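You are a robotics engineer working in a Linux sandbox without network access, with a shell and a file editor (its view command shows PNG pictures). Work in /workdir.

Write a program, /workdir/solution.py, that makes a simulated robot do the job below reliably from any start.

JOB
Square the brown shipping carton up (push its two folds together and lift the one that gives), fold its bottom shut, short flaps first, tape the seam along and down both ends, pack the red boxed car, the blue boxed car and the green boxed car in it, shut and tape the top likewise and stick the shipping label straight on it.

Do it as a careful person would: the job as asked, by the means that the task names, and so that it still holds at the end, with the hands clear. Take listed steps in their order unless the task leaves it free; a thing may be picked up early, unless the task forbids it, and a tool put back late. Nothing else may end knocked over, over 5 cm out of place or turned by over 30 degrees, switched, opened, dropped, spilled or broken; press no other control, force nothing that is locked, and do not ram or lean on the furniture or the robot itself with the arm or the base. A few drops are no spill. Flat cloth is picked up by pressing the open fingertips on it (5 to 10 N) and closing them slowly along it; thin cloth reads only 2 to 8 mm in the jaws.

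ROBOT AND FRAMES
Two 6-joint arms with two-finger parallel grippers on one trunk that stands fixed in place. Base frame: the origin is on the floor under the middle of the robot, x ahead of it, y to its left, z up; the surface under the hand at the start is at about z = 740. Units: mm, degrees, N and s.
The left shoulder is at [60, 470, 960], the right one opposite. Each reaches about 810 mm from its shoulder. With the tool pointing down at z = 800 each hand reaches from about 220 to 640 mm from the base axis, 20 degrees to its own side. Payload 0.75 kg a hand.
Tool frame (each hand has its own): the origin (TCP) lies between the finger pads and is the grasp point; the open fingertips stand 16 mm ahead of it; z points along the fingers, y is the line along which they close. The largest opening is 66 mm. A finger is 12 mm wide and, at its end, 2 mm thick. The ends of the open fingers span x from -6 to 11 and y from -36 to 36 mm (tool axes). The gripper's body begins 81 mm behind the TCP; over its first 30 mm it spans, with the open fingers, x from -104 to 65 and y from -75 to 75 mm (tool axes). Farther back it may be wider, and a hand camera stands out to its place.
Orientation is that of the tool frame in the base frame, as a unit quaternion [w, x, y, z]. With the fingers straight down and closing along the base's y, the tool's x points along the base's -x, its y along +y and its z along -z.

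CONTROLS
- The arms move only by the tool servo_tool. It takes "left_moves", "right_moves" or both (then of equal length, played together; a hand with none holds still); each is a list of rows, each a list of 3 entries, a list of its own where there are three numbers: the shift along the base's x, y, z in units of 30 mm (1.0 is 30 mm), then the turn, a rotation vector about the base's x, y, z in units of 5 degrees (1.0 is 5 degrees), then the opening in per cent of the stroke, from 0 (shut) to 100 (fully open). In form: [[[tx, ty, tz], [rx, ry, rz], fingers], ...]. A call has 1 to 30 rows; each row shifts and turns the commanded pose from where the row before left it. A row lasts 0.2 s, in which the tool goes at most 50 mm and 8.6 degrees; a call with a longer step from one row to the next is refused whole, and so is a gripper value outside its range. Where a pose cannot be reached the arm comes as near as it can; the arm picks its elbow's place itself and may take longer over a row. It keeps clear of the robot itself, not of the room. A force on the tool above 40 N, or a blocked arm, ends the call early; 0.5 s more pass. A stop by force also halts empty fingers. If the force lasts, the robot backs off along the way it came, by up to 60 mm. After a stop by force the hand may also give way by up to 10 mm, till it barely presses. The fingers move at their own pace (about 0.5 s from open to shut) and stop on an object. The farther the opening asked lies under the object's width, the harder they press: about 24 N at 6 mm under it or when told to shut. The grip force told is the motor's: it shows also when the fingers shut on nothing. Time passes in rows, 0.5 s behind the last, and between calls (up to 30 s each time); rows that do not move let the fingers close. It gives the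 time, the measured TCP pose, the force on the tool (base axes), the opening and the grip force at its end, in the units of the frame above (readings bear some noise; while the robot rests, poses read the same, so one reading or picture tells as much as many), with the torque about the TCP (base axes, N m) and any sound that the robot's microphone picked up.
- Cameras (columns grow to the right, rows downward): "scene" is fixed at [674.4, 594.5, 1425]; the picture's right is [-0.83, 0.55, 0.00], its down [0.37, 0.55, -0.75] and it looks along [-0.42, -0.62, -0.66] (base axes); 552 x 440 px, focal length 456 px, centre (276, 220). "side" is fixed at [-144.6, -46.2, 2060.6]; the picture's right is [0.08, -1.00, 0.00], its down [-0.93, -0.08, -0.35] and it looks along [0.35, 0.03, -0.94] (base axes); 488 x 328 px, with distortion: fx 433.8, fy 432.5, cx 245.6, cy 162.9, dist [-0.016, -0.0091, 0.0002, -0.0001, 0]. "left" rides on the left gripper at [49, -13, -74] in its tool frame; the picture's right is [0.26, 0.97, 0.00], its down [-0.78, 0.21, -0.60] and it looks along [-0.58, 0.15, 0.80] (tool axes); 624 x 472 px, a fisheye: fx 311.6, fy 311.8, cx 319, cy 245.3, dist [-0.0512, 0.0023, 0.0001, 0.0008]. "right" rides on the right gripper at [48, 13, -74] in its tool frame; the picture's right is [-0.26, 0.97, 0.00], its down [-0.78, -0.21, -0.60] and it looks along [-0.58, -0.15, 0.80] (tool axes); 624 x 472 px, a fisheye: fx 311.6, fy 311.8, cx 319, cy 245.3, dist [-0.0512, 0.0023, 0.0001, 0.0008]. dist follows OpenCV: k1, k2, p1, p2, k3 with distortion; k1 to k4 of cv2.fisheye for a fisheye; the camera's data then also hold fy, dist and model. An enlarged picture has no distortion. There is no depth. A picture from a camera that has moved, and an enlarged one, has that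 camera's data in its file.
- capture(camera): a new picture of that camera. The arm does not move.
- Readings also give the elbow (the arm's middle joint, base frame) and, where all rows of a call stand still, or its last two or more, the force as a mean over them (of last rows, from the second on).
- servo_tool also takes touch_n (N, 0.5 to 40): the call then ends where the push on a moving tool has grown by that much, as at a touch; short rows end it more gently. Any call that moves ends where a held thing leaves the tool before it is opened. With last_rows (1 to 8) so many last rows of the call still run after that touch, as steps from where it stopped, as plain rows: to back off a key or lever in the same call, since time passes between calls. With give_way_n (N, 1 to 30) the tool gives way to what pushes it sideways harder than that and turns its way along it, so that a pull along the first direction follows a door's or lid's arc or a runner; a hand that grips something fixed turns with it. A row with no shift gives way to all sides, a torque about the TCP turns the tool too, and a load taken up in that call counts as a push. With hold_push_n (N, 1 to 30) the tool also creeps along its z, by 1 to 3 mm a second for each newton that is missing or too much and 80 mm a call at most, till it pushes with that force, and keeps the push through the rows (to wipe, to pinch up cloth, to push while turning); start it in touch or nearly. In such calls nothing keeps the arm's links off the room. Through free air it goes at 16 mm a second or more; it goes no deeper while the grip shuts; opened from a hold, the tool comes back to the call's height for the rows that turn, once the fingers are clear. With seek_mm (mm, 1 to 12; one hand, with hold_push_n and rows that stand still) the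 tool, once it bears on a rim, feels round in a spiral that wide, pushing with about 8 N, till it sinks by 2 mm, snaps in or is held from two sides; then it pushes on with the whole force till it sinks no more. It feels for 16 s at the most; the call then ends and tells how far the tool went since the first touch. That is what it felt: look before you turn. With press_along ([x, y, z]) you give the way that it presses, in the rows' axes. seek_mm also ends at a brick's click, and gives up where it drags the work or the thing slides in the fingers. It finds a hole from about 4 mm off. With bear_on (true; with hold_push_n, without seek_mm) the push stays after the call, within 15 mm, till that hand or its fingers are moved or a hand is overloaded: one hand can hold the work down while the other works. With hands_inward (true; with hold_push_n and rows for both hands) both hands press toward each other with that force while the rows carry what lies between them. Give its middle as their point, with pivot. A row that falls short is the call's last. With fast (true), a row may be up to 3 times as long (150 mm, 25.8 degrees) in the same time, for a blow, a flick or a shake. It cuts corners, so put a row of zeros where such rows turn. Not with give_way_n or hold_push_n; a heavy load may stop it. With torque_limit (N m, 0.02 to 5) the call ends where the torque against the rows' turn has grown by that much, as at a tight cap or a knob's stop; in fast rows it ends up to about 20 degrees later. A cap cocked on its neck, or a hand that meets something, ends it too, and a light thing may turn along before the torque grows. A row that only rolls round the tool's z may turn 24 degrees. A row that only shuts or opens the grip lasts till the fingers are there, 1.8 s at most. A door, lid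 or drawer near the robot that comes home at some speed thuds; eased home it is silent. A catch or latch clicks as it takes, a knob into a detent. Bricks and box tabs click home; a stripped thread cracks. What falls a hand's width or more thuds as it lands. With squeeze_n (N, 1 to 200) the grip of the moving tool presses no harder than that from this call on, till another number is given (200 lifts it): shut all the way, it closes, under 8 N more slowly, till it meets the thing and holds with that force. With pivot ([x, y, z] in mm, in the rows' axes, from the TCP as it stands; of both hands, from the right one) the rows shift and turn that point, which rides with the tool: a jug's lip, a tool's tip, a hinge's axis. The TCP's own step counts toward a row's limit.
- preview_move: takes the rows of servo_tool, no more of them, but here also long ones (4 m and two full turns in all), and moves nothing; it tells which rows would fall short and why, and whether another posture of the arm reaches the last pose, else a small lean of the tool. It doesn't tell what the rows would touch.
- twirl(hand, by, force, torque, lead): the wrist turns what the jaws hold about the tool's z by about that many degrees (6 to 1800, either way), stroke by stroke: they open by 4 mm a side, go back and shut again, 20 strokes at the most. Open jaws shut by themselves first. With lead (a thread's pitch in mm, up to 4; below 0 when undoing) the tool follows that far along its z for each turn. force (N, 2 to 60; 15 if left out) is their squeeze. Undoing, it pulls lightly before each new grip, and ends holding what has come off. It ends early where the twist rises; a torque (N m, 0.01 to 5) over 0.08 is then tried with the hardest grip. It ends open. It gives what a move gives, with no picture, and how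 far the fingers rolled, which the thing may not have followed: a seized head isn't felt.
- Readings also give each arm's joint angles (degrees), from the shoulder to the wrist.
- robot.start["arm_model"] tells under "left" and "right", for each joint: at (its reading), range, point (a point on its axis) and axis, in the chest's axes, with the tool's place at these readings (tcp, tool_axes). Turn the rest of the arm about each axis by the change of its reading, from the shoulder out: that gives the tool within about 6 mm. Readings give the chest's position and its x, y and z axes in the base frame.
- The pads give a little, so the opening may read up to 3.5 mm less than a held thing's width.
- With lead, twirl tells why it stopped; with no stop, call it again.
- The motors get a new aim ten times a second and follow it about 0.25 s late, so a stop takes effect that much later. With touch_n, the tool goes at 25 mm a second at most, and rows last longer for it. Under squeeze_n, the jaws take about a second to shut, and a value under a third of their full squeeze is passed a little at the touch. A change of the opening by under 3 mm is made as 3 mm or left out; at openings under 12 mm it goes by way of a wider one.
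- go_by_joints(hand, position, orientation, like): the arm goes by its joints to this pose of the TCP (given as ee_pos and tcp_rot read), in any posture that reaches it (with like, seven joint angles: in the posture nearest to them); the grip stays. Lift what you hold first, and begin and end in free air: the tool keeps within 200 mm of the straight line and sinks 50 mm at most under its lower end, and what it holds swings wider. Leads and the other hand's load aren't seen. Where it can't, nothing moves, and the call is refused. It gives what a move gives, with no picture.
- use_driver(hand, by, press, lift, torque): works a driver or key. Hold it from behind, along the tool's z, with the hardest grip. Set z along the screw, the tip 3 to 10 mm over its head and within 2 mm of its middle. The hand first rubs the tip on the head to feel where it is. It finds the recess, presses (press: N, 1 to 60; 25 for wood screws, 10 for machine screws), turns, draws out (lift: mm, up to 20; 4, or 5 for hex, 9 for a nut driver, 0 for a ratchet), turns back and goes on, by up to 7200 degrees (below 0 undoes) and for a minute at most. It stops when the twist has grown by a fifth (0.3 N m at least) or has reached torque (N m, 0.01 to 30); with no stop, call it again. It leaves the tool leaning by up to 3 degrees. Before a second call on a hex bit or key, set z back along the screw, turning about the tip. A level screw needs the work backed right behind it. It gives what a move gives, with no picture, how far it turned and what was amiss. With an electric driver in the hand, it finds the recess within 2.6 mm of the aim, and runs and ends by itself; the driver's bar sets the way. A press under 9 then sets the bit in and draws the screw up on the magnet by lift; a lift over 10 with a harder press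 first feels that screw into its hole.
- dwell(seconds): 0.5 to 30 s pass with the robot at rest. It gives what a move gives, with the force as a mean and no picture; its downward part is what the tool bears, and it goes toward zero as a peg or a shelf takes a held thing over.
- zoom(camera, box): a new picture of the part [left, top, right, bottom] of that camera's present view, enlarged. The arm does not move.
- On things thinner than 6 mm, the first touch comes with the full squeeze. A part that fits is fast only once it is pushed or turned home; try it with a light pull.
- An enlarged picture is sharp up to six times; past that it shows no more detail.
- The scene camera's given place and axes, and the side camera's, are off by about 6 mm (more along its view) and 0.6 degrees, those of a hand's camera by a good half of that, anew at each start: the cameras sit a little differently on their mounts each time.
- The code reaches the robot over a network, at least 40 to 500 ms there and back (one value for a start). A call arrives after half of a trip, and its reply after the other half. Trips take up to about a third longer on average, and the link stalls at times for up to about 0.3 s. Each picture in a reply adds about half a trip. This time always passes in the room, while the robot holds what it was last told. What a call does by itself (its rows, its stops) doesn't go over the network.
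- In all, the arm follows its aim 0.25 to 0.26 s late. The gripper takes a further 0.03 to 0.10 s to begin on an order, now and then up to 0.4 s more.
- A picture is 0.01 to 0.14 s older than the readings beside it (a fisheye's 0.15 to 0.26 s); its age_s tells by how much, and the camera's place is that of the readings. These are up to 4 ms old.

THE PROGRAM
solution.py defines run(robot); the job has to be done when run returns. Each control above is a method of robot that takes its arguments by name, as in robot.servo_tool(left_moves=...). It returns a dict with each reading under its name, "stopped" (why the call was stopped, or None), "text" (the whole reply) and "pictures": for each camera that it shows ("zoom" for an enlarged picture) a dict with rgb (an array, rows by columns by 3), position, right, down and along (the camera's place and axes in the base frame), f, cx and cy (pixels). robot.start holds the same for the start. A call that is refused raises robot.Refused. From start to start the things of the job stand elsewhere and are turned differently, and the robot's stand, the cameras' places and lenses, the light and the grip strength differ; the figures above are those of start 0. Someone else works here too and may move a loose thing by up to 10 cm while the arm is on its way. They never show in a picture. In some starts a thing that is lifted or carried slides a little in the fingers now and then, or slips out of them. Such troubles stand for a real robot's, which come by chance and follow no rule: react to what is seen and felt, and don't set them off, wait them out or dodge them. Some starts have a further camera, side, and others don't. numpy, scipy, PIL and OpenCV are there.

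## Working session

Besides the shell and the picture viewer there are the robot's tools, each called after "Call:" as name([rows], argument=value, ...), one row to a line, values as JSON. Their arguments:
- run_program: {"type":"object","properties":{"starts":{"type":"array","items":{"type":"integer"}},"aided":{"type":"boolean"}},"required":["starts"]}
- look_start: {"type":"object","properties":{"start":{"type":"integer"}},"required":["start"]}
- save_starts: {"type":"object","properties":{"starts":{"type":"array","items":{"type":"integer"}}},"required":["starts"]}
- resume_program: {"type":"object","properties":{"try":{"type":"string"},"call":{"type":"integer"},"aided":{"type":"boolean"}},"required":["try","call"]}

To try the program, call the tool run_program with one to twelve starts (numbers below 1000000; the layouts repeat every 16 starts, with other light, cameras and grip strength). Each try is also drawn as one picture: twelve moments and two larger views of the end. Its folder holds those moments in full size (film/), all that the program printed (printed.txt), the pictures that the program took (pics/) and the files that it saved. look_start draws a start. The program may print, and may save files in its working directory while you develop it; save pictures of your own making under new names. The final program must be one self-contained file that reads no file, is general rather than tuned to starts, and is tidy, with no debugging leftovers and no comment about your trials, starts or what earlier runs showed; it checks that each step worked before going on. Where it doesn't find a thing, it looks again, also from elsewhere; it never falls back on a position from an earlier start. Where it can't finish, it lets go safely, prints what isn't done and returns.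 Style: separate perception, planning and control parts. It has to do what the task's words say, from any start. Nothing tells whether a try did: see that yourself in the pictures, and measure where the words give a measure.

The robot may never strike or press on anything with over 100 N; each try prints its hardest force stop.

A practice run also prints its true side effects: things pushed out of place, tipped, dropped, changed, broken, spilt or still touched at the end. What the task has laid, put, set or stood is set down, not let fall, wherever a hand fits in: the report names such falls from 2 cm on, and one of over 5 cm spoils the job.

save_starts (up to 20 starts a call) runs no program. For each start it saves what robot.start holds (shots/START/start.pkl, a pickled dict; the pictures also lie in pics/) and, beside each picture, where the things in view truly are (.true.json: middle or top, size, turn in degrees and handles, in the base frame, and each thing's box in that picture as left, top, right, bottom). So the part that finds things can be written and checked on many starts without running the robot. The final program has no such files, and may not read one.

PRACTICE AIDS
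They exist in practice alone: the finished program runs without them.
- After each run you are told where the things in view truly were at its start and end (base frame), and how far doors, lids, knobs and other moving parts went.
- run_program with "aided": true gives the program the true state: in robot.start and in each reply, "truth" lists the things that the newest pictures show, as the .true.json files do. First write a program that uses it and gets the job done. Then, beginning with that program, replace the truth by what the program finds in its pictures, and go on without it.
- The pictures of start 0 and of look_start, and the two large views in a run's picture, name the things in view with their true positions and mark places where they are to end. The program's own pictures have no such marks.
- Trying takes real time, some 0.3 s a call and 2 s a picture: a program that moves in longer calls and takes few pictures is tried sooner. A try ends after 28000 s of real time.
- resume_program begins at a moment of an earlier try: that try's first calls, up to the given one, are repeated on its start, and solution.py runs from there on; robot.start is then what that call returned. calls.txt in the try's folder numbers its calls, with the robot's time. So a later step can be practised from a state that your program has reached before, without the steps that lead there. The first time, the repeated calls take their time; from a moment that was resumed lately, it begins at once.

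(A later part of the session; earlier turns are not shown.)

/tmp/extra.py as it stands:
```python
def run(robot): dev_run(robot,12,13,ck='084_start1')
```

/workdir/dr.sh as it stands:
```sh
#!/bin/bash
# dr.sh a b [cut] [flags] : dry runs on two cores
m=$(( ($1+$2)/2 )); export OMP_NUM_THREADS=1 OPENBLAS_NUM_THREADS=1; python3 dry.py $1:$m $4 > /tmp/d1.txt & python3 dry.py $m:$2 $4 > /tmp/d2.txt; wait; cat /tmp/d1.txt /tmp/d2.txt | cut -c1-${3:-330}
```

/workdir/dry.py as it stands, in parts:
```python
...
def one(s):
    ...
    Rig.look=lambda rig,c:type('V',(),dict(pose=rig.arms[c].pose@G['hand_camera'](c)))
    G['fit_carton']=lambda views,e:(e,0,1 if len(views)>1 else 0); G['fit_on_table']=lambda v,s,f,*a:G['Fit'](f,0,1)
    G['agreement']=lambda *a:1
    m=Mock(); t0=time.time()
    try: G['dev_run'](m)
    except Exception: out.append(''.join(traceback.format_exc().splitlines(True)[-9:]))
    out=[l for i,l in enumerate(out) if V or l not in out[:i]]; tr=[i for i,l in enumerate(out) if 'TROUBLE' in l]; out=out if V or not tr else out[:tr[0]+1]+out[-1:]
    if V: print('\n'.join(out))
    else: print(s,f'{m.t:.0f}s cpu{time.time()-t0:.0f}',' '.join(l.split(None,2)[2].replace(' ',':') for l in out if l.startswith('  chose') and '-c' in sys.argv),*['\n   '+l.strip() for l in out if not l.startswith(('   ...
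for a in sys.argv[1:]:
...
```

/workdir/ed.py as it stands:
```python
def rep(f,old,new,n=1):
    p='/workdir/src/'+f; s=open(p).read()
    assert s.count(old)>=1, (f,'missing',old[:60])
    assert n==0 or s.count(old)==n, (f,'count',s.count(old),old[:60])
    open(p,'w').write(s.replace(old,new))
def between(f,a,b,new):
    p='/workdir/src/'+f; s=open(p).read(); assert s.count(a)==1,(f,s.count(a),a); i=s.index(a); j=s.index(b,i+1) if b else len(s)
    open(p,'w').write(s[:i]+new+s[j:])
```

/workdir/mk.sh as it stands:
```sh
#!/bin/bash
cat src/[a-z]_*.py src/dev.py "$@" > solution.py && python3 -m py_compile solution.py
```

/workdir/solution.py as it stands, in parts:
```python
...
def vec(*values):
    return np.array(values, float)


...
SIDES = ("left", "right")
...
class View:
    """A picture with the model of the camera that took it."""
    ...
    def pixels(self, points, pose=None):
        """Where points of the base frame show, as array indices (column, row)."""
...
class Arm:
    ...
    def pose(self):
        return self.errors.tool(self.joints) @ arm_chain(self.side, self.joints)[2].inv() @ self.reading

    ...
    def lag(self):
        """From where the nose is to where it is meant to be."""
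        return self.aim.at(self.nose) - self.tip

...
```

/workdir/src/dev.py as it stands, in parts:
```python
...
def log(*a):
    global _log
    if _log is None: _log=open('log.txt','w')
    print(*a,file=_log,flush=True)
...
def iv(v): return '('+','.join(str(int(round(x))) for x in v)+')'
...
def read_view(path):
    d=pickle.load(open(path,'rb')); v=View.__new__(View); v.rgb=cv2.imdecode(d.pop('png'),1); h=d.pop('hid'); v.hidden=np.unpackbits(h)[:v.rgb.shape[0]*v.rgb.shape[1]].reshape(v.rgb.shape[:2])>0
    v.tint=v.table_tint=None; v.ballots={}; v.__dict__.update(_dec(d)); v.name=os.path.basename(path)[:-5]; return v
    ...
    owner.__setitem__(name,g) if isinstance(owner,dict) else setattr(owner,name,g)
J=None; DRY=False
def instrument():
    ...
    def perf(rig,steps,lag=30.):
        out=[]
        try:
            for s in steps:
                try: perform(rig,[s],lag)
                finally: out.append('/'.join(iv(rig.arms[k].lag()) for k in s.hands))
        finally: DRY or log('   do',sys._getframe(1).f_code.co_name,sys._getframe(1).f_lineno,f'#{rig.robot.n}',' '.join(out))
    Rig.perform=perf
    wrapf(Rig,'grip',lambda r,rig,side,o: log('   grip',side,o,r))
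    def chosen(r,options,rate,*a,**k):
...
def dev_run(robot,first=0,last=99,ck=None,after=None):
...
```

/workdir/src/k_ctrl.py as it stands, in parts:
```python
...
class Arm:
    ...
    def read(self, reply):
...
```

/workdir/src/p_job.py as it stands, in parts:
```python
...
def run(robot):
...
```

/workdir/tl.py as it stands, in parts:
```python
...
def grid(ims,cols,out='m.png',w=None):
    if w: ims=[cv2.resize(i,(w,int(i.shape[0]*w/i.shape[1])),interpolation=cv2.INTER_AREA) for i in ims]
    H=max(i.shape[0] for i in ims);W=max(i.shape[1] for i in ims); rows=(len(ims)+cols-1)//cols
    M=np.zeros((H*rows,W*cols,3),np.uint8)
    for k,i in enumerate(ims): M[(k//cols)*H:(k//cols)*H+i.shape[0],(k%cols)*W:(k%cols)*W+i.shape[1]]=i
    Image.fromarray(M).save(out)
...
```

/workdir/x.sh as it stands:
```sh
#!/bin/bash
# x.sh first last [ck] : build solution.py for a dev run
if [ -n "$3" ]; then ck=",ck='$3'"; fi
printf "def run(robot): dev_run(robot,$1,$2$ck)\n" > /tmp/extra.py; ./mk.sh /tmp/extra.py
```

```bash
cd /workdir; sed -i "s/('  chose','STAGE','   grip','END')/('  chose','STAGE','   grip','END','    !')/" dry.py; sed -i 's/| cut -c1-${3:-330}/| cut -c1-${3:-330} | head -90/' dr.sh; cat /tmp/d1.txt /tmp/d2.txt | grep -v "heard" | sed -E 's/^([0-9]+ [0-9]+s cpu[0-9]+).*( [^ ]+ [^ ]+ [^ ]+) *$/\1\2/' | cut -c1-150 | head -70
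```

```text
0 1167s cpu60 (360,-35,848)-24:20 (360,-35,848)-24:18 [18:1]:20
   rated best_grip G(-47,0,25)(6,-3,-8) 3 
   tight reach_for right 3 4 robot step1.0 (52,30,123,-18,64,-42) 
   tight set_down right 4 2 feeder label step0.5 (58,20,123,-30,63,-32) 
   rated place_flat_carton (410,10,749)-85 2 4 4 9 18 
   rated place_flat_carton (410,10,749)-85 4 4 9 
   rated best_standing (380,40,920)-102 74 4 3 29 29 
   tight open_flat_carton left 4 6 blue car box step6.0 (33,31,114,35,28,98) 
   tight open_flat_carton right 3 5 feeder body step21.0 (20,52,81,87,93,145) 
   WARN open_flat_carton right feeder body 1 
   rated best_grip G(33,-2,19)(5,2,-9) -1 
1 1148s cpu37 (360,-35,848)-24:20 (360,-35,848)-24:18 [12:-1]:13
2 1201s cpu43 (330,60,848)-55:18 (330,60,848)-55:20 [0:1]:20
3 1144s cpu45 (360,-35,848)-24:20 (360,-35,848)-24:18 [12:-1]:11
4 1126s cpu32 (360,-35,848)-24:20 (360,-35,848)-24:20 [18:1]:18
5 1149s cpu45 (360,-35,848)-24:20 (360,-35,848)-24:20 [18:1]:20
6 1179s cpu44 (330,60,848)-55:19 (330,60,848)-55:20 [0:1]:19
7 1140s cpu33 (360,-35,848)-24:20 (360,-35,848)-24:20 [18:1]:20
   rated best_grip G(33,0,19)(5,0,-9) -16 
8 1183s cpu47 (360,-35,848)-24:20 (360,-35,848)-24:20 [18:1]:20
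9 1179s cpu43 (360,-35,848)-24:20 (360,-35,848)-24:20 [12:1]:17
10 1173s cpu37 (360,-35,848)-24:20 (360,-35,848)-24:20 [24:-1]:19
   rated best_grip G(-33,0,19)(-5,0,-9) -inf 
   rated best_grip G(33,0,19)(5,0,-9) -inf 
11 1186s cpu33 (360,-35,848)-24:20 (360,-35,848)-24:20 [18:1]:20
   rated best_grip G(-33,0,19)(-5,0,-9) -inf 
   rated best_grip G(33,0,19)(5,0,-9) -inf 
12 1145s cpu34 (360,-35,848)-24:20 (360,-35,848)-24:20 [18:1]:20
   rated make_room (292,-388,740)-66 90 9 78 2 
   tight set_down right 3 3 robot step1.0 (54,24,135,-42,48,-24) 
13 1193s cpu41 (360,5,848)-24:15 (360,60,848)-55:20 [6:1]:20
14 1161s cpu38 (360,-35,848)-24:20 (360,-35,848)-24:20 [18:1]:10
   tight set_down right 3 6 feeder label step0.5 (61,20,123,-40,57,-41) 
   rated best_grip G(33,0,19)(5,0,-9) -5 
15 1154s cpu40 (360,-35,848)-24:20 (360,-35,848)-24:17 [12:1]:19
```

```bash
cd /workdir; ./x.sh 0 13; cat > sl.sh <<'E'
#!/bin/bash
# sl.sh run [cut] : short log
grep -v "^   do \|heard: rip\|^   grip\|  spot " runs/$1*/log.txt | cut -c1-${2:-170} | head -${3:-150}; grep -A12 Traceback runs/$1*/printed.txt | tail -8
E
cat > ev.sh <<'E'
#!/bin/bash
# ev.sh run... : events only
for r in "$@"; do for d in runs/$r*; do echo "== $d"; awk '/^STAGE/{st=$2} /TROUBLE|GAVE UP|^END|rated|tight|gauge/ || (/^    !/ && !/heard: rip|heard: snap/) {print "["st"] " $0}' $d/log.txt | cut -c1-200 | head -25; grep -A14 Traceback $d/printed.txt | tail -6; done; done
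E
chmod +x sl.sh ev.sh
```

```text
(no output)
```

Call:
run_program(starts=[0,2,7], aided=true)

```text
start 0: the program ran to its end; ended at 180 s after 104 calls; force stops 0; side effects: ship gun is still touched; picture: runs/086_start0/film.png
truly, at the start (base frame, mm): brown shipping carton middle [297.0, 29.0, 742.0], turned -61.0 degrees; red boxed car middle [226.0, 232.0, 761.0], turned 85.0 degrees; brown shipping carton inside top [256.0, 7.0, 816.0], turned -61.0 degrees; blue boxed car middle [338.0, 291.0, 761.0], turned -85.0 degrees; green boxed car middle [529.0, 259.0, 761.0], turned 63.0 degrees; shipping label middle [430.0, -291.0, 815.0], turned -77.0 degrees; brown shipping carton back wall middle [367.0, -97.0, 751.0], turned to 178.0 degrees (shut 90.0, open 0.0); brown shipping carton back bottom flap middle [288.0, -141.0, 751.0], turned to 0.0 degrees (shut 90.0, open 0.0); brown shipping carton back top flap middle [446.0, -54.0, 751.0], turned to 0.0 degrees (shut 90.0, open 0.0); brown shipping carton left wall middle [283.0, 53.0, 748.0], turned to 2.0 degrees (shut 90.0, open 0.0); brown shipping carton front bottom flap middle [218.0, -14.0, 742.0], turned to 0.0 degrees (shut 90.0, open 0.0); brown shipping carton front top flap middle [376.0, 73.0, 742.0], turned to 0.0 degrees (shut 90.0, open 0.0); brown shipping carton left bottom flap middle [208.0, 12.0, 748.0], turned to 0.0 degrees (shut 90.0, open 0.0); brown shipping carton left top flap middle [359.0, 95.0, 748.0], turned to 0.0 degrees (shut 90.0, open 0.0); label feeder middle [456.0, -285.0, 777.0], turned -77.0 degrees; carton leaflet middle [668.0, -101.0, 873.0], turned -84.0 degrees
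truly, at the end (base frame, mm): red boxed car middle [226.0, 232.0, 761.0], turned 85.0 degrees; brown shipping carton inside top [256.0, 7.0, 816.0], turned -61.0 degrees; blue boxed car middle [338.0, 291.0, 761.0], turned -85.0 degrees; green boxed car middle [529.0, 259.0, 761.0], turned 63.0 degrees; shipping label middle [430.0, -291.0, 815.0], turned -77.0 degrees; red tape gun middle [270.0, -370.0, 769.0], turned -79.0 degrees; brown shipping carton right bottom flap middle [305.0, -163.0, 744.0], turned to -0.0 degrees (shut 90.0, open 0.0); brown shipping carton back bottom flap middle [288.0, -141.0, 751.0], turned to 0.0 degrees (shut 90.0, open 0.0); label feeder middle [456.0, -285.0, 777.0], turned -77.0 degrees; brown shipping carton back wall middle [367.0, -97.0, 751.0], turned to 178.0 degrees (shut 90.0, open 0.0); brown shipping carton front bottom flap middle [218.0, -14.0, 742.0], turned to 0.0 degrees (shut 90.0, open 0.0); guide pillar middle [255.0, -645.0, 775.0], turned -90.0 degrees; brown shipping carton right top flap middle [456.0, -80.0, 744.0], turned to -0.0 degrees (shut 90.0, open 0.0); cavity insert middle [335.0, -650.0, 753.0], turned 86.0 degrees; brown shipping carton back top flap middle [446.0, -54.0, 751.0], turned to 0.0 degrees (shut 90.0, open 0.0); brown shipping carton left bottom flap middle [208.0, 12.0, 748.0], turned to 0.0 degrees (shut 90.0, open 0.0)
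truly, parts that move: brown shipping carton back wall turns from 90 (shut) to 0 (open) degrees: 178 at the start, 178 to 178 on the way, 178 at the end; brown shipping carton back bottom flap turns from 90 (shut) to 0 (open) degrees: 0 at the start, 0 to 0 on the way, 0 at the end; brown shipping carton back top flap turns from 90 (shut) to 0 (open) degrees: 0 at the start, 0 to 0 on the way, 0 at the end; brown shipping carton left wall turns from 90 (shut) to 0 (open) degrees: 2 at the start, 2 to 2 on the way, 2 at the end; brown shipping carton front bottom flap turns from 90 (shut) to 0 (open) degrees: 0 at the start, 0 to 0 on the way, 0 at the end; brown shipping carton front top flap turns from 90 (shut) to 0 (open) degrees: 0 at the start, 0 to 0 on the way, 0 at the end; brown shipping carton left bottom flap turns from 90 (shut) to 0 (open) degrees: 0 at the start, 0 to 0 on the way, 0 at the end; brown shipping carton left top flap turns from 90 (shut) to 0 (open) degrees: 0 at the start, 0 to 0 on the way, 0 at the end

start 2: the program ran to its end; ended at 622 s after 257 calls; force stops 0; side effects: none; picture: runs/086_start2/film.png
truly, at the start (base frame, mm): brown shipping carton middle [384.0, 182.0, 742.0], turned -58.0 degrees; red boxed car middle [266.0, 432.0, 761.0], turned 66.0 degrees; brown shipping carton inside top [344.0, 157.0, 816.0], turned -58.0 degrees; blue boxed car middle [566.0, 397.0, 761.0], turned 73.0 degrees; green boxed car middle [435.0, 401.0, 761.0], turned 145.0 degrees; shipping label middle [587.0, -175.0, 815.0], turned -87.0 degrees; brown shipping carton back bottom flap middle [383.0, 11.0, 751.0], turned to 0.0 degrees (shut 90.0, open 0.0); brown shipping carton front bottom flap middle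 [308.0, 135.0, 742.0], turned to 0.0 degrees (shut 90.0, open 0.0); brown shipping carton left bottom flap middle [296.0, 160.0, 748.0], turned to 0.0 degrees (shut 90.0, open 0.0); brown shipping carton back wall middle [460.0, 58.0, 751.0], turned to 178.0 degrees (shut 90.0, open 0.0); brown shipping carton left wall middle [370.0, 205.0, 748.0], turned to 2.0 degrees (shut 90.0, open 0.0); red tape gun middle [339.0, -209.0, 769.0], turned -68.0 degrees; brown shipping carton left top flap middle [443.0, 250.0, 748.0], turned to 0.0 degrees (shut 90.0, open 0.0); brown shipping carton back top flap middle [537.0, 105.0, 751.0], turned to 0.0 degrees (shut 90.0, open 0.0); brown shipping carton front top flap middle [461.0, 229.0, 742.0], turned to 0.0 degrees (shut 90.0, open 0.0); label feeder middle [612.0, -174.0, 777.0], turned -87.0 degrees
truly, at the end (base frame, mm): brown shipping carton middle [385.0, 154.0, 742.0], turned -68.0 degrees; red boxed car middle [266.0, 432.0, 761.0], turned 66.0 degrees; brown shipping carton inside top [341.0, 137.0, 816.0], turned -68.0 degrees; blue boxed car middle [566.0, 397.0, 761.0], turned 73.0 degrees; green boxed car middle [435.0, 401.0, 761.0], turned 145.0 degrees; shipping label middle [587.0, -175.0, 815.0], turned -87.0 degrees; guide pillar middle [305.0, -495.0, 775.0], turned -90.0 degrees; guide pillar middle [305.0, -555.0, 775.0], turned -90.0 degrees; red tape gun middle [371.0, -321.0, 769.0], turned -50.0 degrees; cavity insert middle [385.0, -500.0, 753.0], turned 86.0 degrees; cavity insert middle [385.0, -575.0, 753.0], turned -90.0 degrees; cavity insert middle [460.0, -500.0, 753.0], turned -87.0 degrees; cavity insert middle [460.0, -575.0, 753.0], turned 94.0 degrees; clamp bar middle [280.0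, -655.0, 746.0], turned -3.0 degrees; brown shipping carton left wall middle [375.0, 180.0, 748.0], turned to 2.0 degrees (shut 90.0, open 0.0); brown shipping carton left top flap middle [455.0, 212.0, 748.0], turned to -0.4 degrees (shut 90.0, open 0.0)
truly, parts that move: brown shipping carton back bottom flap turns from 90 (shut) to 0 (open) degrees: 0 at the start, 0 to 0.3 on the way, 0.3 at the end; brown shipping carton front bottom flap turns from 90 (shut) to 0 (open) degrees: 0 at the start, 0 to 0.5 on the way, 0.5 at the end; brown shipping carton left bottom flap turns from 90 (shut) to 0 (open) degrees: 0 at the start, -0.1 to 0 on the way, -0.1 at the end; brown shipping carton back wall turns from 90 (shut) to 0 (open) degrees: 178 at the start, 178 to 178 on the way, 178 at the end; brown shipping carton left wall turns from 90 (shut) to 0 (open) degrees: 2 at the start, 2 to 2 on the way, 2 at the end; brown shipping carton left top flap turns from 90 (shut) to 0 (open) degrees: 0 at the start, -0.4 to 0 on the way, -0.4 at the end; brown shipping carton back top flap turns from 90 (shut) to 0 (open) degrees: 0 at the start, 0 to 0 on the way, -0 at the end; brown shipping carton front top flap turns from 90 (shut) to 0 (open) degrees: 0 at the start, 0 to 0.8 on the way, 0.8 at the end

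start 7: the program ran to its end; ended at 270 s after 130 calls; force stops 0; side effects: none; picture: runs/086_start7/film.png
truly, at the start (base frame, mm): brown shipping carton middle [497.0, 52.0, 742.0], turned -98.0 degrees; red boxed car middle [245.0, 134.0, 761.0], turned -101.0 degrees; brown shipping carton inside top [451.0, 59.0, 816.0], turned -98.0 degrees; blue boxed car middle [378.0, 247.0, 761.0], turned -83.0 degrees; green boxed car middle [567.0, 296.0, 761.0], turned 70.0 degrees; shipping label middle [592.0, -358.0, 815.0], turned -96.0 degrees; brown shipping carton back bottom flap middle [387.0, -78.0, 751.0], turned to 0.0 degrees (shut 90.0, open 0.0); brown shipping carton left bottom flap middle [416.0, 92.0, 748.0], turned to 0.0 degrees (shut 90.0, open 0.0); brown shipping carton back wall middle [476.0, -91.0, 751.0], turned to 178.0 degrees (shut 90.0, open 0.0); brown shipping carton front bottom flap middle [408.0, 65.0, 742.0], turned to 0.0 degrees (shut 90.0, open 0.0); brown shipping carton left wall middle [501.0, 80.0, 748.0], turned to 2.0 degrees (shut 90.0, open 0.0); brown shipping carton back top flap middle [566.0, -104.0, 751.0], turned to 0.0 degrees (shut 90.0, open 0.0); brown shipping carton left top flap middle [587.0, 67.0, 748.0], turned to 0.0 degrees (shut 90.0, open 0.0); brown shipping carton front top flap middle [587.0, 39.0, 742.0], turned to 0.0 degrees (shut 90.0, open 0.0); red tape gun middle [315.0, -392.0, 769.0], turned -68.0 degrees; carton leaflet middle [736.0, -24.0, 873.0], turned -88.0 degrees
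truly, at the end (base frame, mm): brown shipping carton middle [531.0, -1.0, 742.0], turned 2.0 degrees; red boxed car middle [245.0, 134.0, 761.0], turned -101.0 degrees; brown shipping carton inside top [533.0, -49.0, 816.0], turned 2.0 degrees; blue boxed car middle [378.0, 247.0, 761.0], turned -83.0 degrees; green boxed car middle [567.0, 296.0, 761.0], turned 70.0 degrees; shipping label middle [592.0, -358.0, 815.0], turned -96.0 degrees; red tape gun middle [315.0, -392.0, 769.0], turned -68.0 degrees; guide pillar middle [305.0, -645.0, 775.0], turned -90.0 degrees; cavity insert middle [385.0, -650.0, 753.0], turned 86.0 degrees; guide pillar middle [305.0, -705.0, 775.0], turned -90.0 degrees; cavity insert middle [460.0, -650.0, 753.0], turned -87.0 degrees; label feeder middle [618.0, -361.0, 777.0], turned -96.0 degrees; cavity insert middle [385.0, -725.0, 753.0], turned -90.0 degrees; brown shipping carton left bottom flap middle [457.0, -91.0, 812.0], turned to -0.9 degrees (shut 90.0, open 0.0); brown shipping carton left top flap middle [452.0, 82.0, 812.0], turned to 1.2 degrees (shut 90.0, open 0.0); cavity insert middle [460.0, -725.0, 753.0], turned 94.0 degrees
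truly, parts that move: brown shipping carton back bottom flap turns from 90 (shut) to 0 (open) degrees: 0 at the start, -4.7 to 0 on the way, -0.8 at the end; brown shipping carton left bottom flap turns from 90 (shut) to 0 (open) degrees: 0 at the start, -1.9 to 0 on the way, -0.9 at the end; brown shipping carton back wall turns from 90 (shut) to 0 (open) degrees: 178 at the start, 53.4 to 178 on the way, 110.5 at the end; brown shipping carton front bottom flap turns from 90 (shut) to 0 (open) degrees: 0 at the start, 0 to 2.6 on the way, 0.5 at the end; brown shipping carton left wall turns from 90 (shut) to 0 (open) degrees: 2 at the start, 2 to 126.6 on the way, 69.5 at the end; brown shipping carton back top flap turns from 90 (shut) to 0 (open) degrees: 0 at the start, 0 to 0.1 on the way, 0.1 at the end; brown shipping carton left top flap turns from 90 (shut) to 0 (open) degrees: 0 at the start, 0 to 1.2 on the way, 1.2 at the end; brown shipping carton front top flap turns from 90 (shut) to 0 (open) degrees: 0 at the start, -0.1 to 3.3 on the way, 0.9 at the end
```

```bash
cd /workdir; cut -c1-210 runs/086_start0/log.txt | tail -22; echo; cut -c1-190 runs/086_start2/log.txt | sed -n '/STAGE 1/,$p' | head -48; echo;  cut -c1-330 runs/086_start7/log.txt | sed -n '/STAGE 2/,$p'| head -30
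```

```text
   do reach_for 2068 #85 (0,0,1)
    ! 88 servo_tool  ["right hand out of reach, approached as far as the arm can: row 6 (row 6: the arm would meet the robot's body; short by 6.0 mm and 0.0 degrees)"]
   do reach_for 2070 #88 (-2,-1,-6)
    ! 89 servo_tool  ["right hand out of reach, approached as far as the arm can: row 1 (row 1: the arm would meet the robot's body; short by 5.0 mm and 0.0 degrees)"]
    ! 90 servo_tool  ["right hand out of reach, approached as far as the arm can: row 1 (row 1: the arm would meet the robot's body; short by 5.0 mm and 0.0 degrees)"]
    ! 91 servo_tool  ["right hand out of reach, approached as far as the arm can: row 1 (row 1: the arm would meet the robot's body; short by 5.0 mm and 0.0 degrees)"]
   grip right 0 28.5
  TROUBLE 92 the gun's handle is not between the fingers @ <module>:74 run:2735 make_room:2126 attempt:1998 take_gun:2330
   grip right 30 30.4
  chose best_grip G(-47,0,25)(6,-3,-8) -1
  rated best_grip G(-47,0,25)(6,-3,-8) -1
  tight reach_for right -1 -0 robot step1.0 (53,30,124,-19,61,-42)
  fit stayed tape 0098r (249,-376,740)-80 d [ 0.3  1.5 -2.2] a0.67 err(1,-3,0) 0 tilt0
   do reach_for 2068 #99 (0,0,0)
    ! 100 servo_tool  ["right hand out of reach, approached as far as the arm can: row 6 (row 6: the arm would meet the robot's body; short by 4.0 mm and 0.0 degrees)"]
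   do reach_for 2070 #100 (-2,-1,-5)
    ! 101 servo_tool  ["right hand out of reach, approached as far as the arm can: row 1 (row 1: the arm would meet the robot's body; short by 6.0 mm and 0.0 degrees)"]
    ! 102 servo_tool  ["right hand out of reach, approached as far as the arm can: row 1 (row 1: the arm would meet the robot's body; short by 5.0 mm and 0.0 degrees)"]
    ! 103 servo_tool  ["right hand out of reach, approached as far as the arm can: row 1 (row 1: the arm would meet the robot's body; short by 5.0 mm and 0.0 degrees)"]
   grip right 0 28.3
  TROUBLE 104 the gun's handle is not between the fingers @ <module>:74 run:2735 make_room:2126 attempt:1998 take_gun:2330
GAVE UP Trouble("the gun's handle is not between the fingers")

STAGE 1 making room call 56 clock 160.0 cpu 24
  fit find red 0058l (270,432,762)66 d [ 4.9  2.3 -4.5] a0.66 err(-5,-1,0) 0 tilt0
  fit find blue 0060l (570,396,762)72 d [-0.2  0.7  2.1] a0.54 err(-4,2,0) 0 tilt0
  fit find green 0062l (440,401,762)144 d [5.1 6.2 4.3] a0.67 err(-3,2,0) 0 tilt0
  fit find dark 0064r (591,-175,815)-88 d [1.5 5.  0.5] a0.87 err(6,4,0) 0 tilt0
  fit find tape 0066r (328,-217,740)-68 d [-1.6  3.  -3.9] a0.55 err(7,-2,0) 1 tilt0
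  chose make_room (365,-335,740)-50 20
  fit stayed tape 0068r (329,-218,740)-68 d [ 0.3 -1.2 -0.3] a0.77 err(7,-3,0) 1 tilt0
   do reach_for 2068 #69 (1,-1,0)
   do reach_for 2070 #72 (0,1,1)
   grip right 0 21.9
   do lift 2081 #74 (1,1,2)
   do set_down 2088 #76 (1,0,0)
   do set_down 2092 #78 (1,0,0)
STAGE 2 squaring the carton up call 79 clock 212.3 cpu 29
  chose place_flat_carton (410,100,749)-75 14
  fit flat_stayed card 0082l (392,177,740)-59 d [ 3.5 -4.5  0.2] a0.60 
   do place_flat_carton 2178 #91 (0,1,0) (-1,1,-4) (-1,1,-4) (-6,-4,-4) (-10,-6,-4) (-10,-6,-4) (-10,-6,-4) (-5,0,-4) (-2,-2,2)
  spot card (385,170,740)-60
  fit find_flat card 0093l (385,174,740)-62 d [-0.   3.6 -2.4] a0.84 
  spot card (385,170,740)-60
  fit find_flat card 0093l,0096r (385,174,740)-62 d [-0.2  4.  -2.3] a0.84 
  chose place_flat_carton (410,100,749)-75 14
  fit flat_stayed card 0102l (387,170,740)-62 d [ 2.9 -4.2  0.2] a0.59 
   do place_flat_carton 2178 #111 (0,0,-1) (-1,1,-4) (-1,1,-4) (-4,-1,-4) (-7,-2,-4) (-7,-3,-4) (-7,-3,-4) (-7,-3,-4) (-1,-2,1)
  spot card (385,175,740)-65
  fit find_flat card 0113l (382,173,740)-63 d [-3.3 -2.1  2.2] a0.86 
  spot card (380,170,740)-60
  fit find_flat card 0113l,0116r (381,174,740)-62 d [ 0.9  3.6 -2.4] a0.88 
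  chose place_flat_carton (410,100,749)-75 14
  fit flat_stayed card 0121l (384,170,740)-62 d [ 3.1 -4.3  0.3] a0.59 
   do place_flat_carton 2178 #130 (-1,0,0) (-2,1,-4) (-2,1,-4) (-5,-1,-4) (-6,-2,-4) (-8,-3,-4) (-8,-3,-4) (-8,-2,-4) (-3,-3,2)
  spot card (385,170,740)-65
  fit find_flat card 0132l (385,173,740)-65 d [0.4 3.2 0.2] a0.86 
  spot card (385,175,740)-65
  fit find_flat card 0132l,0135r (385,173,740)-65 d [-0.4 -2.1  0.4] a0.86 
  chose best_standing None -inf
  rated best_standing (405,10,920)-102 84 15 -inf
  rated best_standing (380,10,920)-102 106 15 -inf
  TROUBLE 136 there is no room for it @ _run_code:88 <module>:74 run:2735 square_up:2134 open_flat_carton:2190
  spot card (385,175,740)-65
  fit find_flat card 0140l (384,172,740)-64 d [-0.8 -3.   1. ] a0.87 
  spot card (385,170,740)-65
  fit find_flat card 0140l,0143r (384,173,740)-64 d [-1.   3.   0.9] a0.89 
  chose place_flat_carton (410,100,749)-75 14
  fit flat_stayed card 0149l (387,169,740)-63 d [ 2.8 -4.8  0.8] a0.61 
   do place_flat_carton 2178 #158 (0,0,1) (-1,1,-4) (-1,1,-4) (-4,-1,-4) (-6,-1,-4) (-8,-2,-4) (-8,-2,-4) (-5,0,-5) (-2,-2,2)
  spot card (385,170,740)-65

STAGE 2 squaring the carton up call 69 clock 146.2 cpu 25
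  chose place_flat_carton (490,-14,749)-98 14
  chose best_standing (405,10,920)-102 17
  fit flat_stayed card 0073l,0074r (499,58,740)-98 d [-0.5  0.1 -0.4] a0.54 
   do open_flat_carton 2194 #75 (-1,0,-2)/(0,0,-1)
   do open_flat_carton 2196 #80 (0,1,0)/(-2,-1,-2) (0,1,0)/(-1,0,-1)
   do open_flat_carton 2201 #81 (0,0,0)/(0,1,1)
   do open_flat_carton 2203 #90 (-4,-5,0)/(1,1,-1) (-4,-1,-2)/(-1,-2,-1) (-2,2,-1)/(-2,3,1) (-1,3,-1)/(-3,4,-1) (-1,2,-1)/(-3,3,-2) (-2,2,-3)/(-2,3,-3)
   do open_flat_carton 2205 #105 (-4,-2,1)/(-3,4,-1) (3,7,0)/(2,-4,-1) (2,6,0)/(2,-3,-1) (0,4,0)/(2,-3,-2) (0,4,0)/(3,-5,-2) (1,4,-2)/(3,-3,-3) (1,4,-2)/(2,-2,-3) (-1,3,-4)/(2,-2,-2) (0,3,-1)/(3,-2,-1) (-1,1,-2)/(4,-2,-1) (1,2,-2)/(3,-3,-1) (-1,2,-2)/(4,-3,-1) (0,2,-2)/(2,-2,-3) (0,1,0)/(1,-1,-1) (0,2,-1)/(1,1,-2)
    ! 108 servo_tool  ['heard: thud']
  carton 0107l,0109r (554,-12,920)-92 d (149,-22,0) (54,52,54,2) skew-1 a0.26 | ltf=1.2 lw=69.9 err(18,31) 86
  carton 0107l,0109r,0111l,0113r (535,1,920)-163 d (130,-9,0) (0,64,90,46) skew-11 a0.14 | ltf=1.2 lw=69.5 err(-1,44) 15
  carton 0107l,0109r,0111l,0113r,0115l (534,6,920)-157 d (129,-4,0) (0,72,90,70) skew-4 a0.16 | ltf=1.2 lw=69.5 err(-2,48) 21
  TROUBLE 116 the carton is not found as expected @ _run_code:88 <module>:74 run:2735 square_up:2135 see_carton:1916
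  spot card (555,45,740)-85
  fit find_flat card 0120l (560,83,740)-89 d [ 4.5 37.9 -3.8] a0.34 
  spot card (555,85,740)-90
  fit find_flat card 0120l,0123r (557,123,740)-89 d [ 1.7 38.4  1.3] a0.39 
  spot card (555,50,740)-90
  fit find_flat card 0120l,0123r,0126l (556,77,740)-88 d [ 1.2 26.7  2.5] a0.29 
  spot card (555,85,740)-90
  fit find_flat card 0120l,0123r,0126l,0129r (559,85,740)-89 d [ 3.9 -0.3  0.9] a0.27 
  TROUBLE 130 it does not stand square @ _run_module_as_main:203 _run_code:88 <module>:74 run:2735 square_up:2142
GAVE UP Trouble('it does not stand square')
```

```bash
cd /workdir; ls runs/086_start7/film; sed -n '103,110p' runs/086_start7/calls.txt | cut -c1-200; cat > /tmp/a.py <<'E'
exec(open('/workdir/tl.py').read())
d='/workdir/runs/086_start7/'
fs=sorted(glob.glob(d+'film/*'))
ims=[np.array(Image.open(f).convert('RGB')) for f in fs[6:10]]
ims+=[read_view(d+n+'.view').rgb for n in ['v0107left','v0109right']]
grid(ims,3,w=440)
E
python3 /tmp/a.py
```

```text
00_0s.png
01_17s.png
02_34s.png
03_58s.png
04_83s.png
05_106s.png
06_117s.png
07_145s.png
08_173s.png
09_204s.png
10_232s.png
11_270s.png
103 202.9 s servo_tool
104 204.0 s servo_tool
105 205.6 s servo_tool
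106 211.7 s servo_tool
107 211.8 s capture
108 216.5 s servo_tool
109 216.7 s capture
110 221.8 s servo_tool
```

View /workdir/m.png

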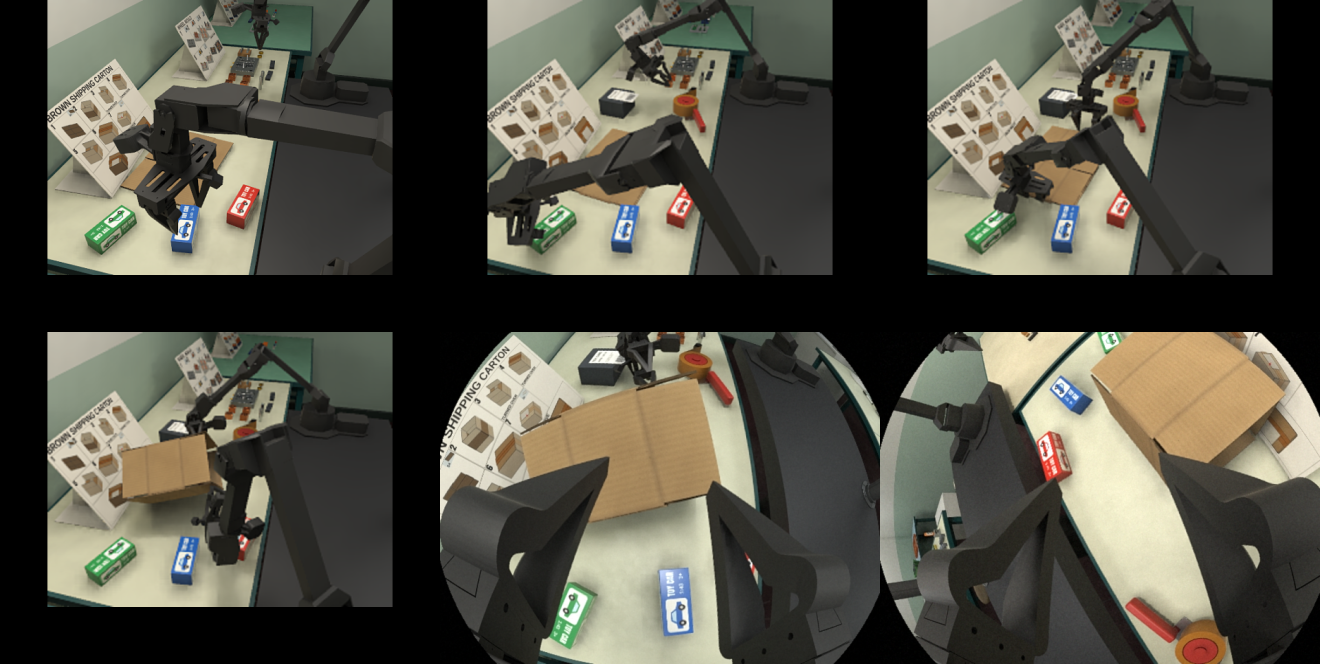

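```bash
cd /workdir; grep "do open_flat" runs/081_start1/log.txt | cut -c1-330; cat > /tmp/e.py <<'E'
from ed import *
rep('dev.py','''                finally: out.append('/'.join(iv(rig.arms[k].lag()) for k in s.hands))
''','''                finally:
                    out.append('/'.join(iv(rig.arms[k].lag()) for k in s.hands))
                    if G.get('FILM') and G['FILM'](sys._getframe(1).f_code.co_name,len(steps)): shoot(rig,np.mean([rig.arms[k].tip for k in s.hands],axis=0))
''')
rep('dev.py','J=None; DRY=False','''SHOT=[0]; CAMS=['scene']; HALF=230
def shoot(rig,p,half=None):
    for cam in CAMS:
        r=rig.robot._r; pic=r.capture(camera=cam)['pictures'][cam]; v=View(pic); im=v.rgb
        if cam not in SIDES:
            c=v.pixels(vec(*p)); h=(half or HALF)*v.f[0]/np.linalg.norm(vec(*p)-v.pose.p)
            b=[int(max(0,c[0]-h)),int(max(0,c[1]-h)),int(min(v.size[0],c[0]+h)),int(min(v.size[1],c[1]+h))]; im=cv2.resize(im[b[1]:b[3],b[0]:b[2]],None,fx=2,fy=2,interpolation=cv2.INTER_CUBIC)
        Image.fromarray(im).save(f'f{SHOT[0]:02d}{cam}.png')
    SHOT[0]+=1
J=None; DRY=False''')
E
PYTHONPATH=. python3 /tmp/e.py; cat > x.sh <<'E'
#!/bin/bash
# x.sh first last [ck] [python line] : build solution.py for a dev run
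if [ -n "$3" ]; then ck=",ck='$3'"; fi
printf "%s\ndef run(robot): dev_run(robot,$1,$2$ck)\n" "$4" > /tmp/extra.py; ./mk.sh /tmp/extra.py
E
./x.sh 2 2 086_start7 "FILM=lambda who,n: n>5
def _stop(*a): raise SystemExit
Watch.see_carton=lambda w: None"
```

```text
   do open_flat_carton 2047 #97 (-1,-1,-1)/(-1,0,0)
   do open_flat_carton 2049 #102 (0,1,-2)/(-1,0,-2) (0,1,-1)/(0,0,-2)
   do open_flat_carton 2054 #103 (-2,-1,-1)/(0,0,1)
   do open_flat_carton 2056 #112 (-3,-6,-1)/(-1,1,0) (-4,-1,-1)/(-4,-1,0) (-1,3,-1)/(-2,4,4) (-2,1,-2)/(-3,5,3) (-5,-3,-2)/(-4,6,1) (-7,-8,-2)/(-6,9,0)
   do open_flat_carton 2058 #127 (-7,-16,5)/(-5,9,4) (1,2,1)/(-1,0,2) (2,4,1)/(1,-2,0) (1,3,0)/(0,-2,-2) (1,3,1)/(2,-3,-2) (1,3,0)/(2,-4,-1) (0,2,-3)/(4,-4,-1) (0,1,-1)/(3,-4,1) (0,0,0)/(2,-2,1) (1,1,0)/(3,-3,0) (0,-2,0)/(-3,2,1) (1,2,-1)/(2,-2,0) (1,1,0)/(0,-1,-2) (0,1,0)/(-1,1,-2) (0,1,-1)/(-1,0,0)
```

Call:
resume_program(try="086_start7", call=69, aided=true)

```text
start 7: the program ran to its end; ended at 214 s after 57 calls; force stops 0; side effects: none; picture: runs/087_start7/film.png
truly, at the start (base frame, mm): brown shipping carton middle [497.0, 52.0, 742.0], turned -98.0 degrees; red boxed car middle [245.0, 134.0, 761.0], turned -101.0 degrees; brown shipping carton inside top [451.0, 59.0, 816.0], turned -98.0 degrees; blue boxed car middle [378.0, 247.0, 761.0], turned -83.0 degrees; green boxed car middle [567.0, 296.0, 761.0], turned 70.0 degrees; shipping label middle [592.0, -358.0, 815.0], turned -96.0 degrees; brown shipping carton back bottom flap middle [387.0, -78.0, 751.0], turned to 0.0 degrees (shut 90.0, open 0.0); brown shipping carton left bottom flap middle [416.0, 92.0, 748.0], turned to 0.0 degrees (shut 90.0, open 0.0); brown shipping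 carton back wall middle [476.0, -91.0, 751.0], turned to 178.0 degrees (shut 90.0, open 0.0); brown shipping carton front bottom flap middle [408.0, 65.0, 742.0], turned to 0.0 degrees (shut 90.0, open 0.0); brown shipping carton left wall middle [501.0, 80.0, 748.0], turned to 2.0 degrees (shut 90.0, open 0.0); brown shipping carton back top flap middle [566.0, -104.0, 751.0], turned to 0.0 degrees (shut 90.0, open 0.0); brown shipping carton left top flap middle [587.0, 67.0, 748.0], turned to 0.0 degrees (shut 90.0, open 0.0); brown shipping carton front top flap middle [587.0, 39.0, 742.0], turned to 0.0 degrees (shut 90.0, open 0.0); red tape gun middle [315.0, -392.0, 769.0], turned -68.0 degrees; carton leaflet middle [736.0, -24.0, 873.0], turned -88.0 degrees
truly, at the end (base frame, mm): brown shipping carton middle [330.0, 23.0, 866.0], turned -106.0 degrees; red boxed car middle [245.0, 134.0, 761.0], turned -101.0 degrees; brown shipping carton inside top [401.0, 2.0, 914.0], turned -106.0 degrees; blue boxed car middle [378.0, 247.0, 761.0], turned -83.0 degrees; green boxed car middle [567.0, 296.0, 761.0], turned 70.0 degrees; shipping label middle [592.0, -358.0, 815.0], turned -96.0 degrees; brown shipping carton right wall middle [373.0, -94.0, 866.0], turned to 91.5 degrees (shut 90.0, open 0.0); brown shipping carton left wall middle [431.0, 101.0, 866.0], turned to 91.5 degrees (shut 90.0, open 0.0); brown shipping carton right bottom flap middle [373.0, -94.0, 953.0], turned to -0.0 degrees (shut 90.0, open 0.0); brown shipping carton left bottom flap middle [431.0, 102.0, 953.0], turned to -0.2 degrees (shut 90.0, open 0.0); brown shipping carton back wall middle [473.0, -15.0, 866.0], turned to 88.5 degrees (shut 90.0, open 0.0); brown shipping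 carton front bottom flap middle [330.0, 23.0, 957.0], turned to 0.0 degrees (shut 90.0, open 0.0); brown shipping carton right top flap middle [373.0, -94.0, 780.0], turned to -0.0 degrees (shut 90.0, open 0.0); brown shipping carton back bottom flap middle [473.0, -15.0, 957.0], turned to 0.0 degrees (shut 90.0, open 0.0); brown shipping carton left top flap middle [431.0, 101.0, 780.0], turned to 0.0 degrees (shut 90.0, open 0.0); brown shipping carton front top flap middle [330.0, 23.0, 776.0], turned to 0.2 degrees (shut 90.0, open 0.0)
truly, parts that move: brown shipping carton back bottom flap turns from 90 (shut) to 0 (open) degrees: 0 at the start, 0 to 0 on the way, 0 at the end; brown shipping carton left bottom flap turns from 90 (shut) to 0 (open) degrees: 0 at the start, -0.2 to 0 on the way, -0.2 at the end; brown shipping carton back wall turns from 90 (shut) to 0 (open) degrees: 178 at the start, 45 to 178 on the way, 88.5 at the end; brown shipping carton front bottom flap turns from 90 (shut) to 0 (open) degrees: 0 at the start, 0 to 0 on the way, 0 at the end; brown shipping carton left wall turns from 90 (shut) to 0 (open) degrees: 2 at the start, 2 to 135 on the way, 91.5 at the end; brown shipping carton back top flap turns from 90 (shut) to 0 (open) degrees: 0 at the start, -0.3 to 2.1 on the way, 0.7 at the end; brown shipping carton left top flap turns from 90 (shut) to 0 (open) degrees: 0 at the start, 0 to 0 on the way, 0 at the end; brown shipping carton front top flap turns from 90 (shut) to 0 (open) degrees: 0 at the start, -1.4 to 0.3 on the way, 0.2 at the end
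```

```bash
cd /workdir; ls; wc -l src/*.py; ls runs | tail -8; cat x.sh
```

```text
H.pkl
__pycache__
cal1.py
cal2.py
cal3.py
col.py
dr.sh
dry.py
ed.py
ev.sh
exp
fr.py
fr2.py
fr3.py
lay.py
layouts.pkl
m.png
m2.png
mk.sh
mont.py
old
pics
runs
shots
show.sh
sl.sh
solution.py
src
start0
t1.py
t10.py
t11.py
t2.py
t3.py
t4.py
t5.py
t6.py
t7.py
t8.py
t9.py
tl.py
v1.py
v2.py
x.sh
   247 src/a_geom.py
    80 src/b_cam.py
   208 src/c_perc.py
   223 src/d_shape.py
   160 src/dev.py
   158 src/f_space.py
    61 src/g_post.py
   430 src/h_plan.py
   322 src/k_ctrl.py
   227 src/m_look.py
   629 src/p_job.py
  2745 total
082_start1
083_start1
084_start1
085_start1
086_start0
086_start2
086_start7
087_start7
#!/bin/bash
# x.sh first last [ck] [python line] : build solution.py for a dev run
if [ -n "$3" ]; then ck=",ck='$3'"; fi
printf "%s\ndef run(robot): dev_run(robot,$1,$2$ck)\n" "$4" > /tmp/extra.py; ./mk.sh /tmp/extra.py
```

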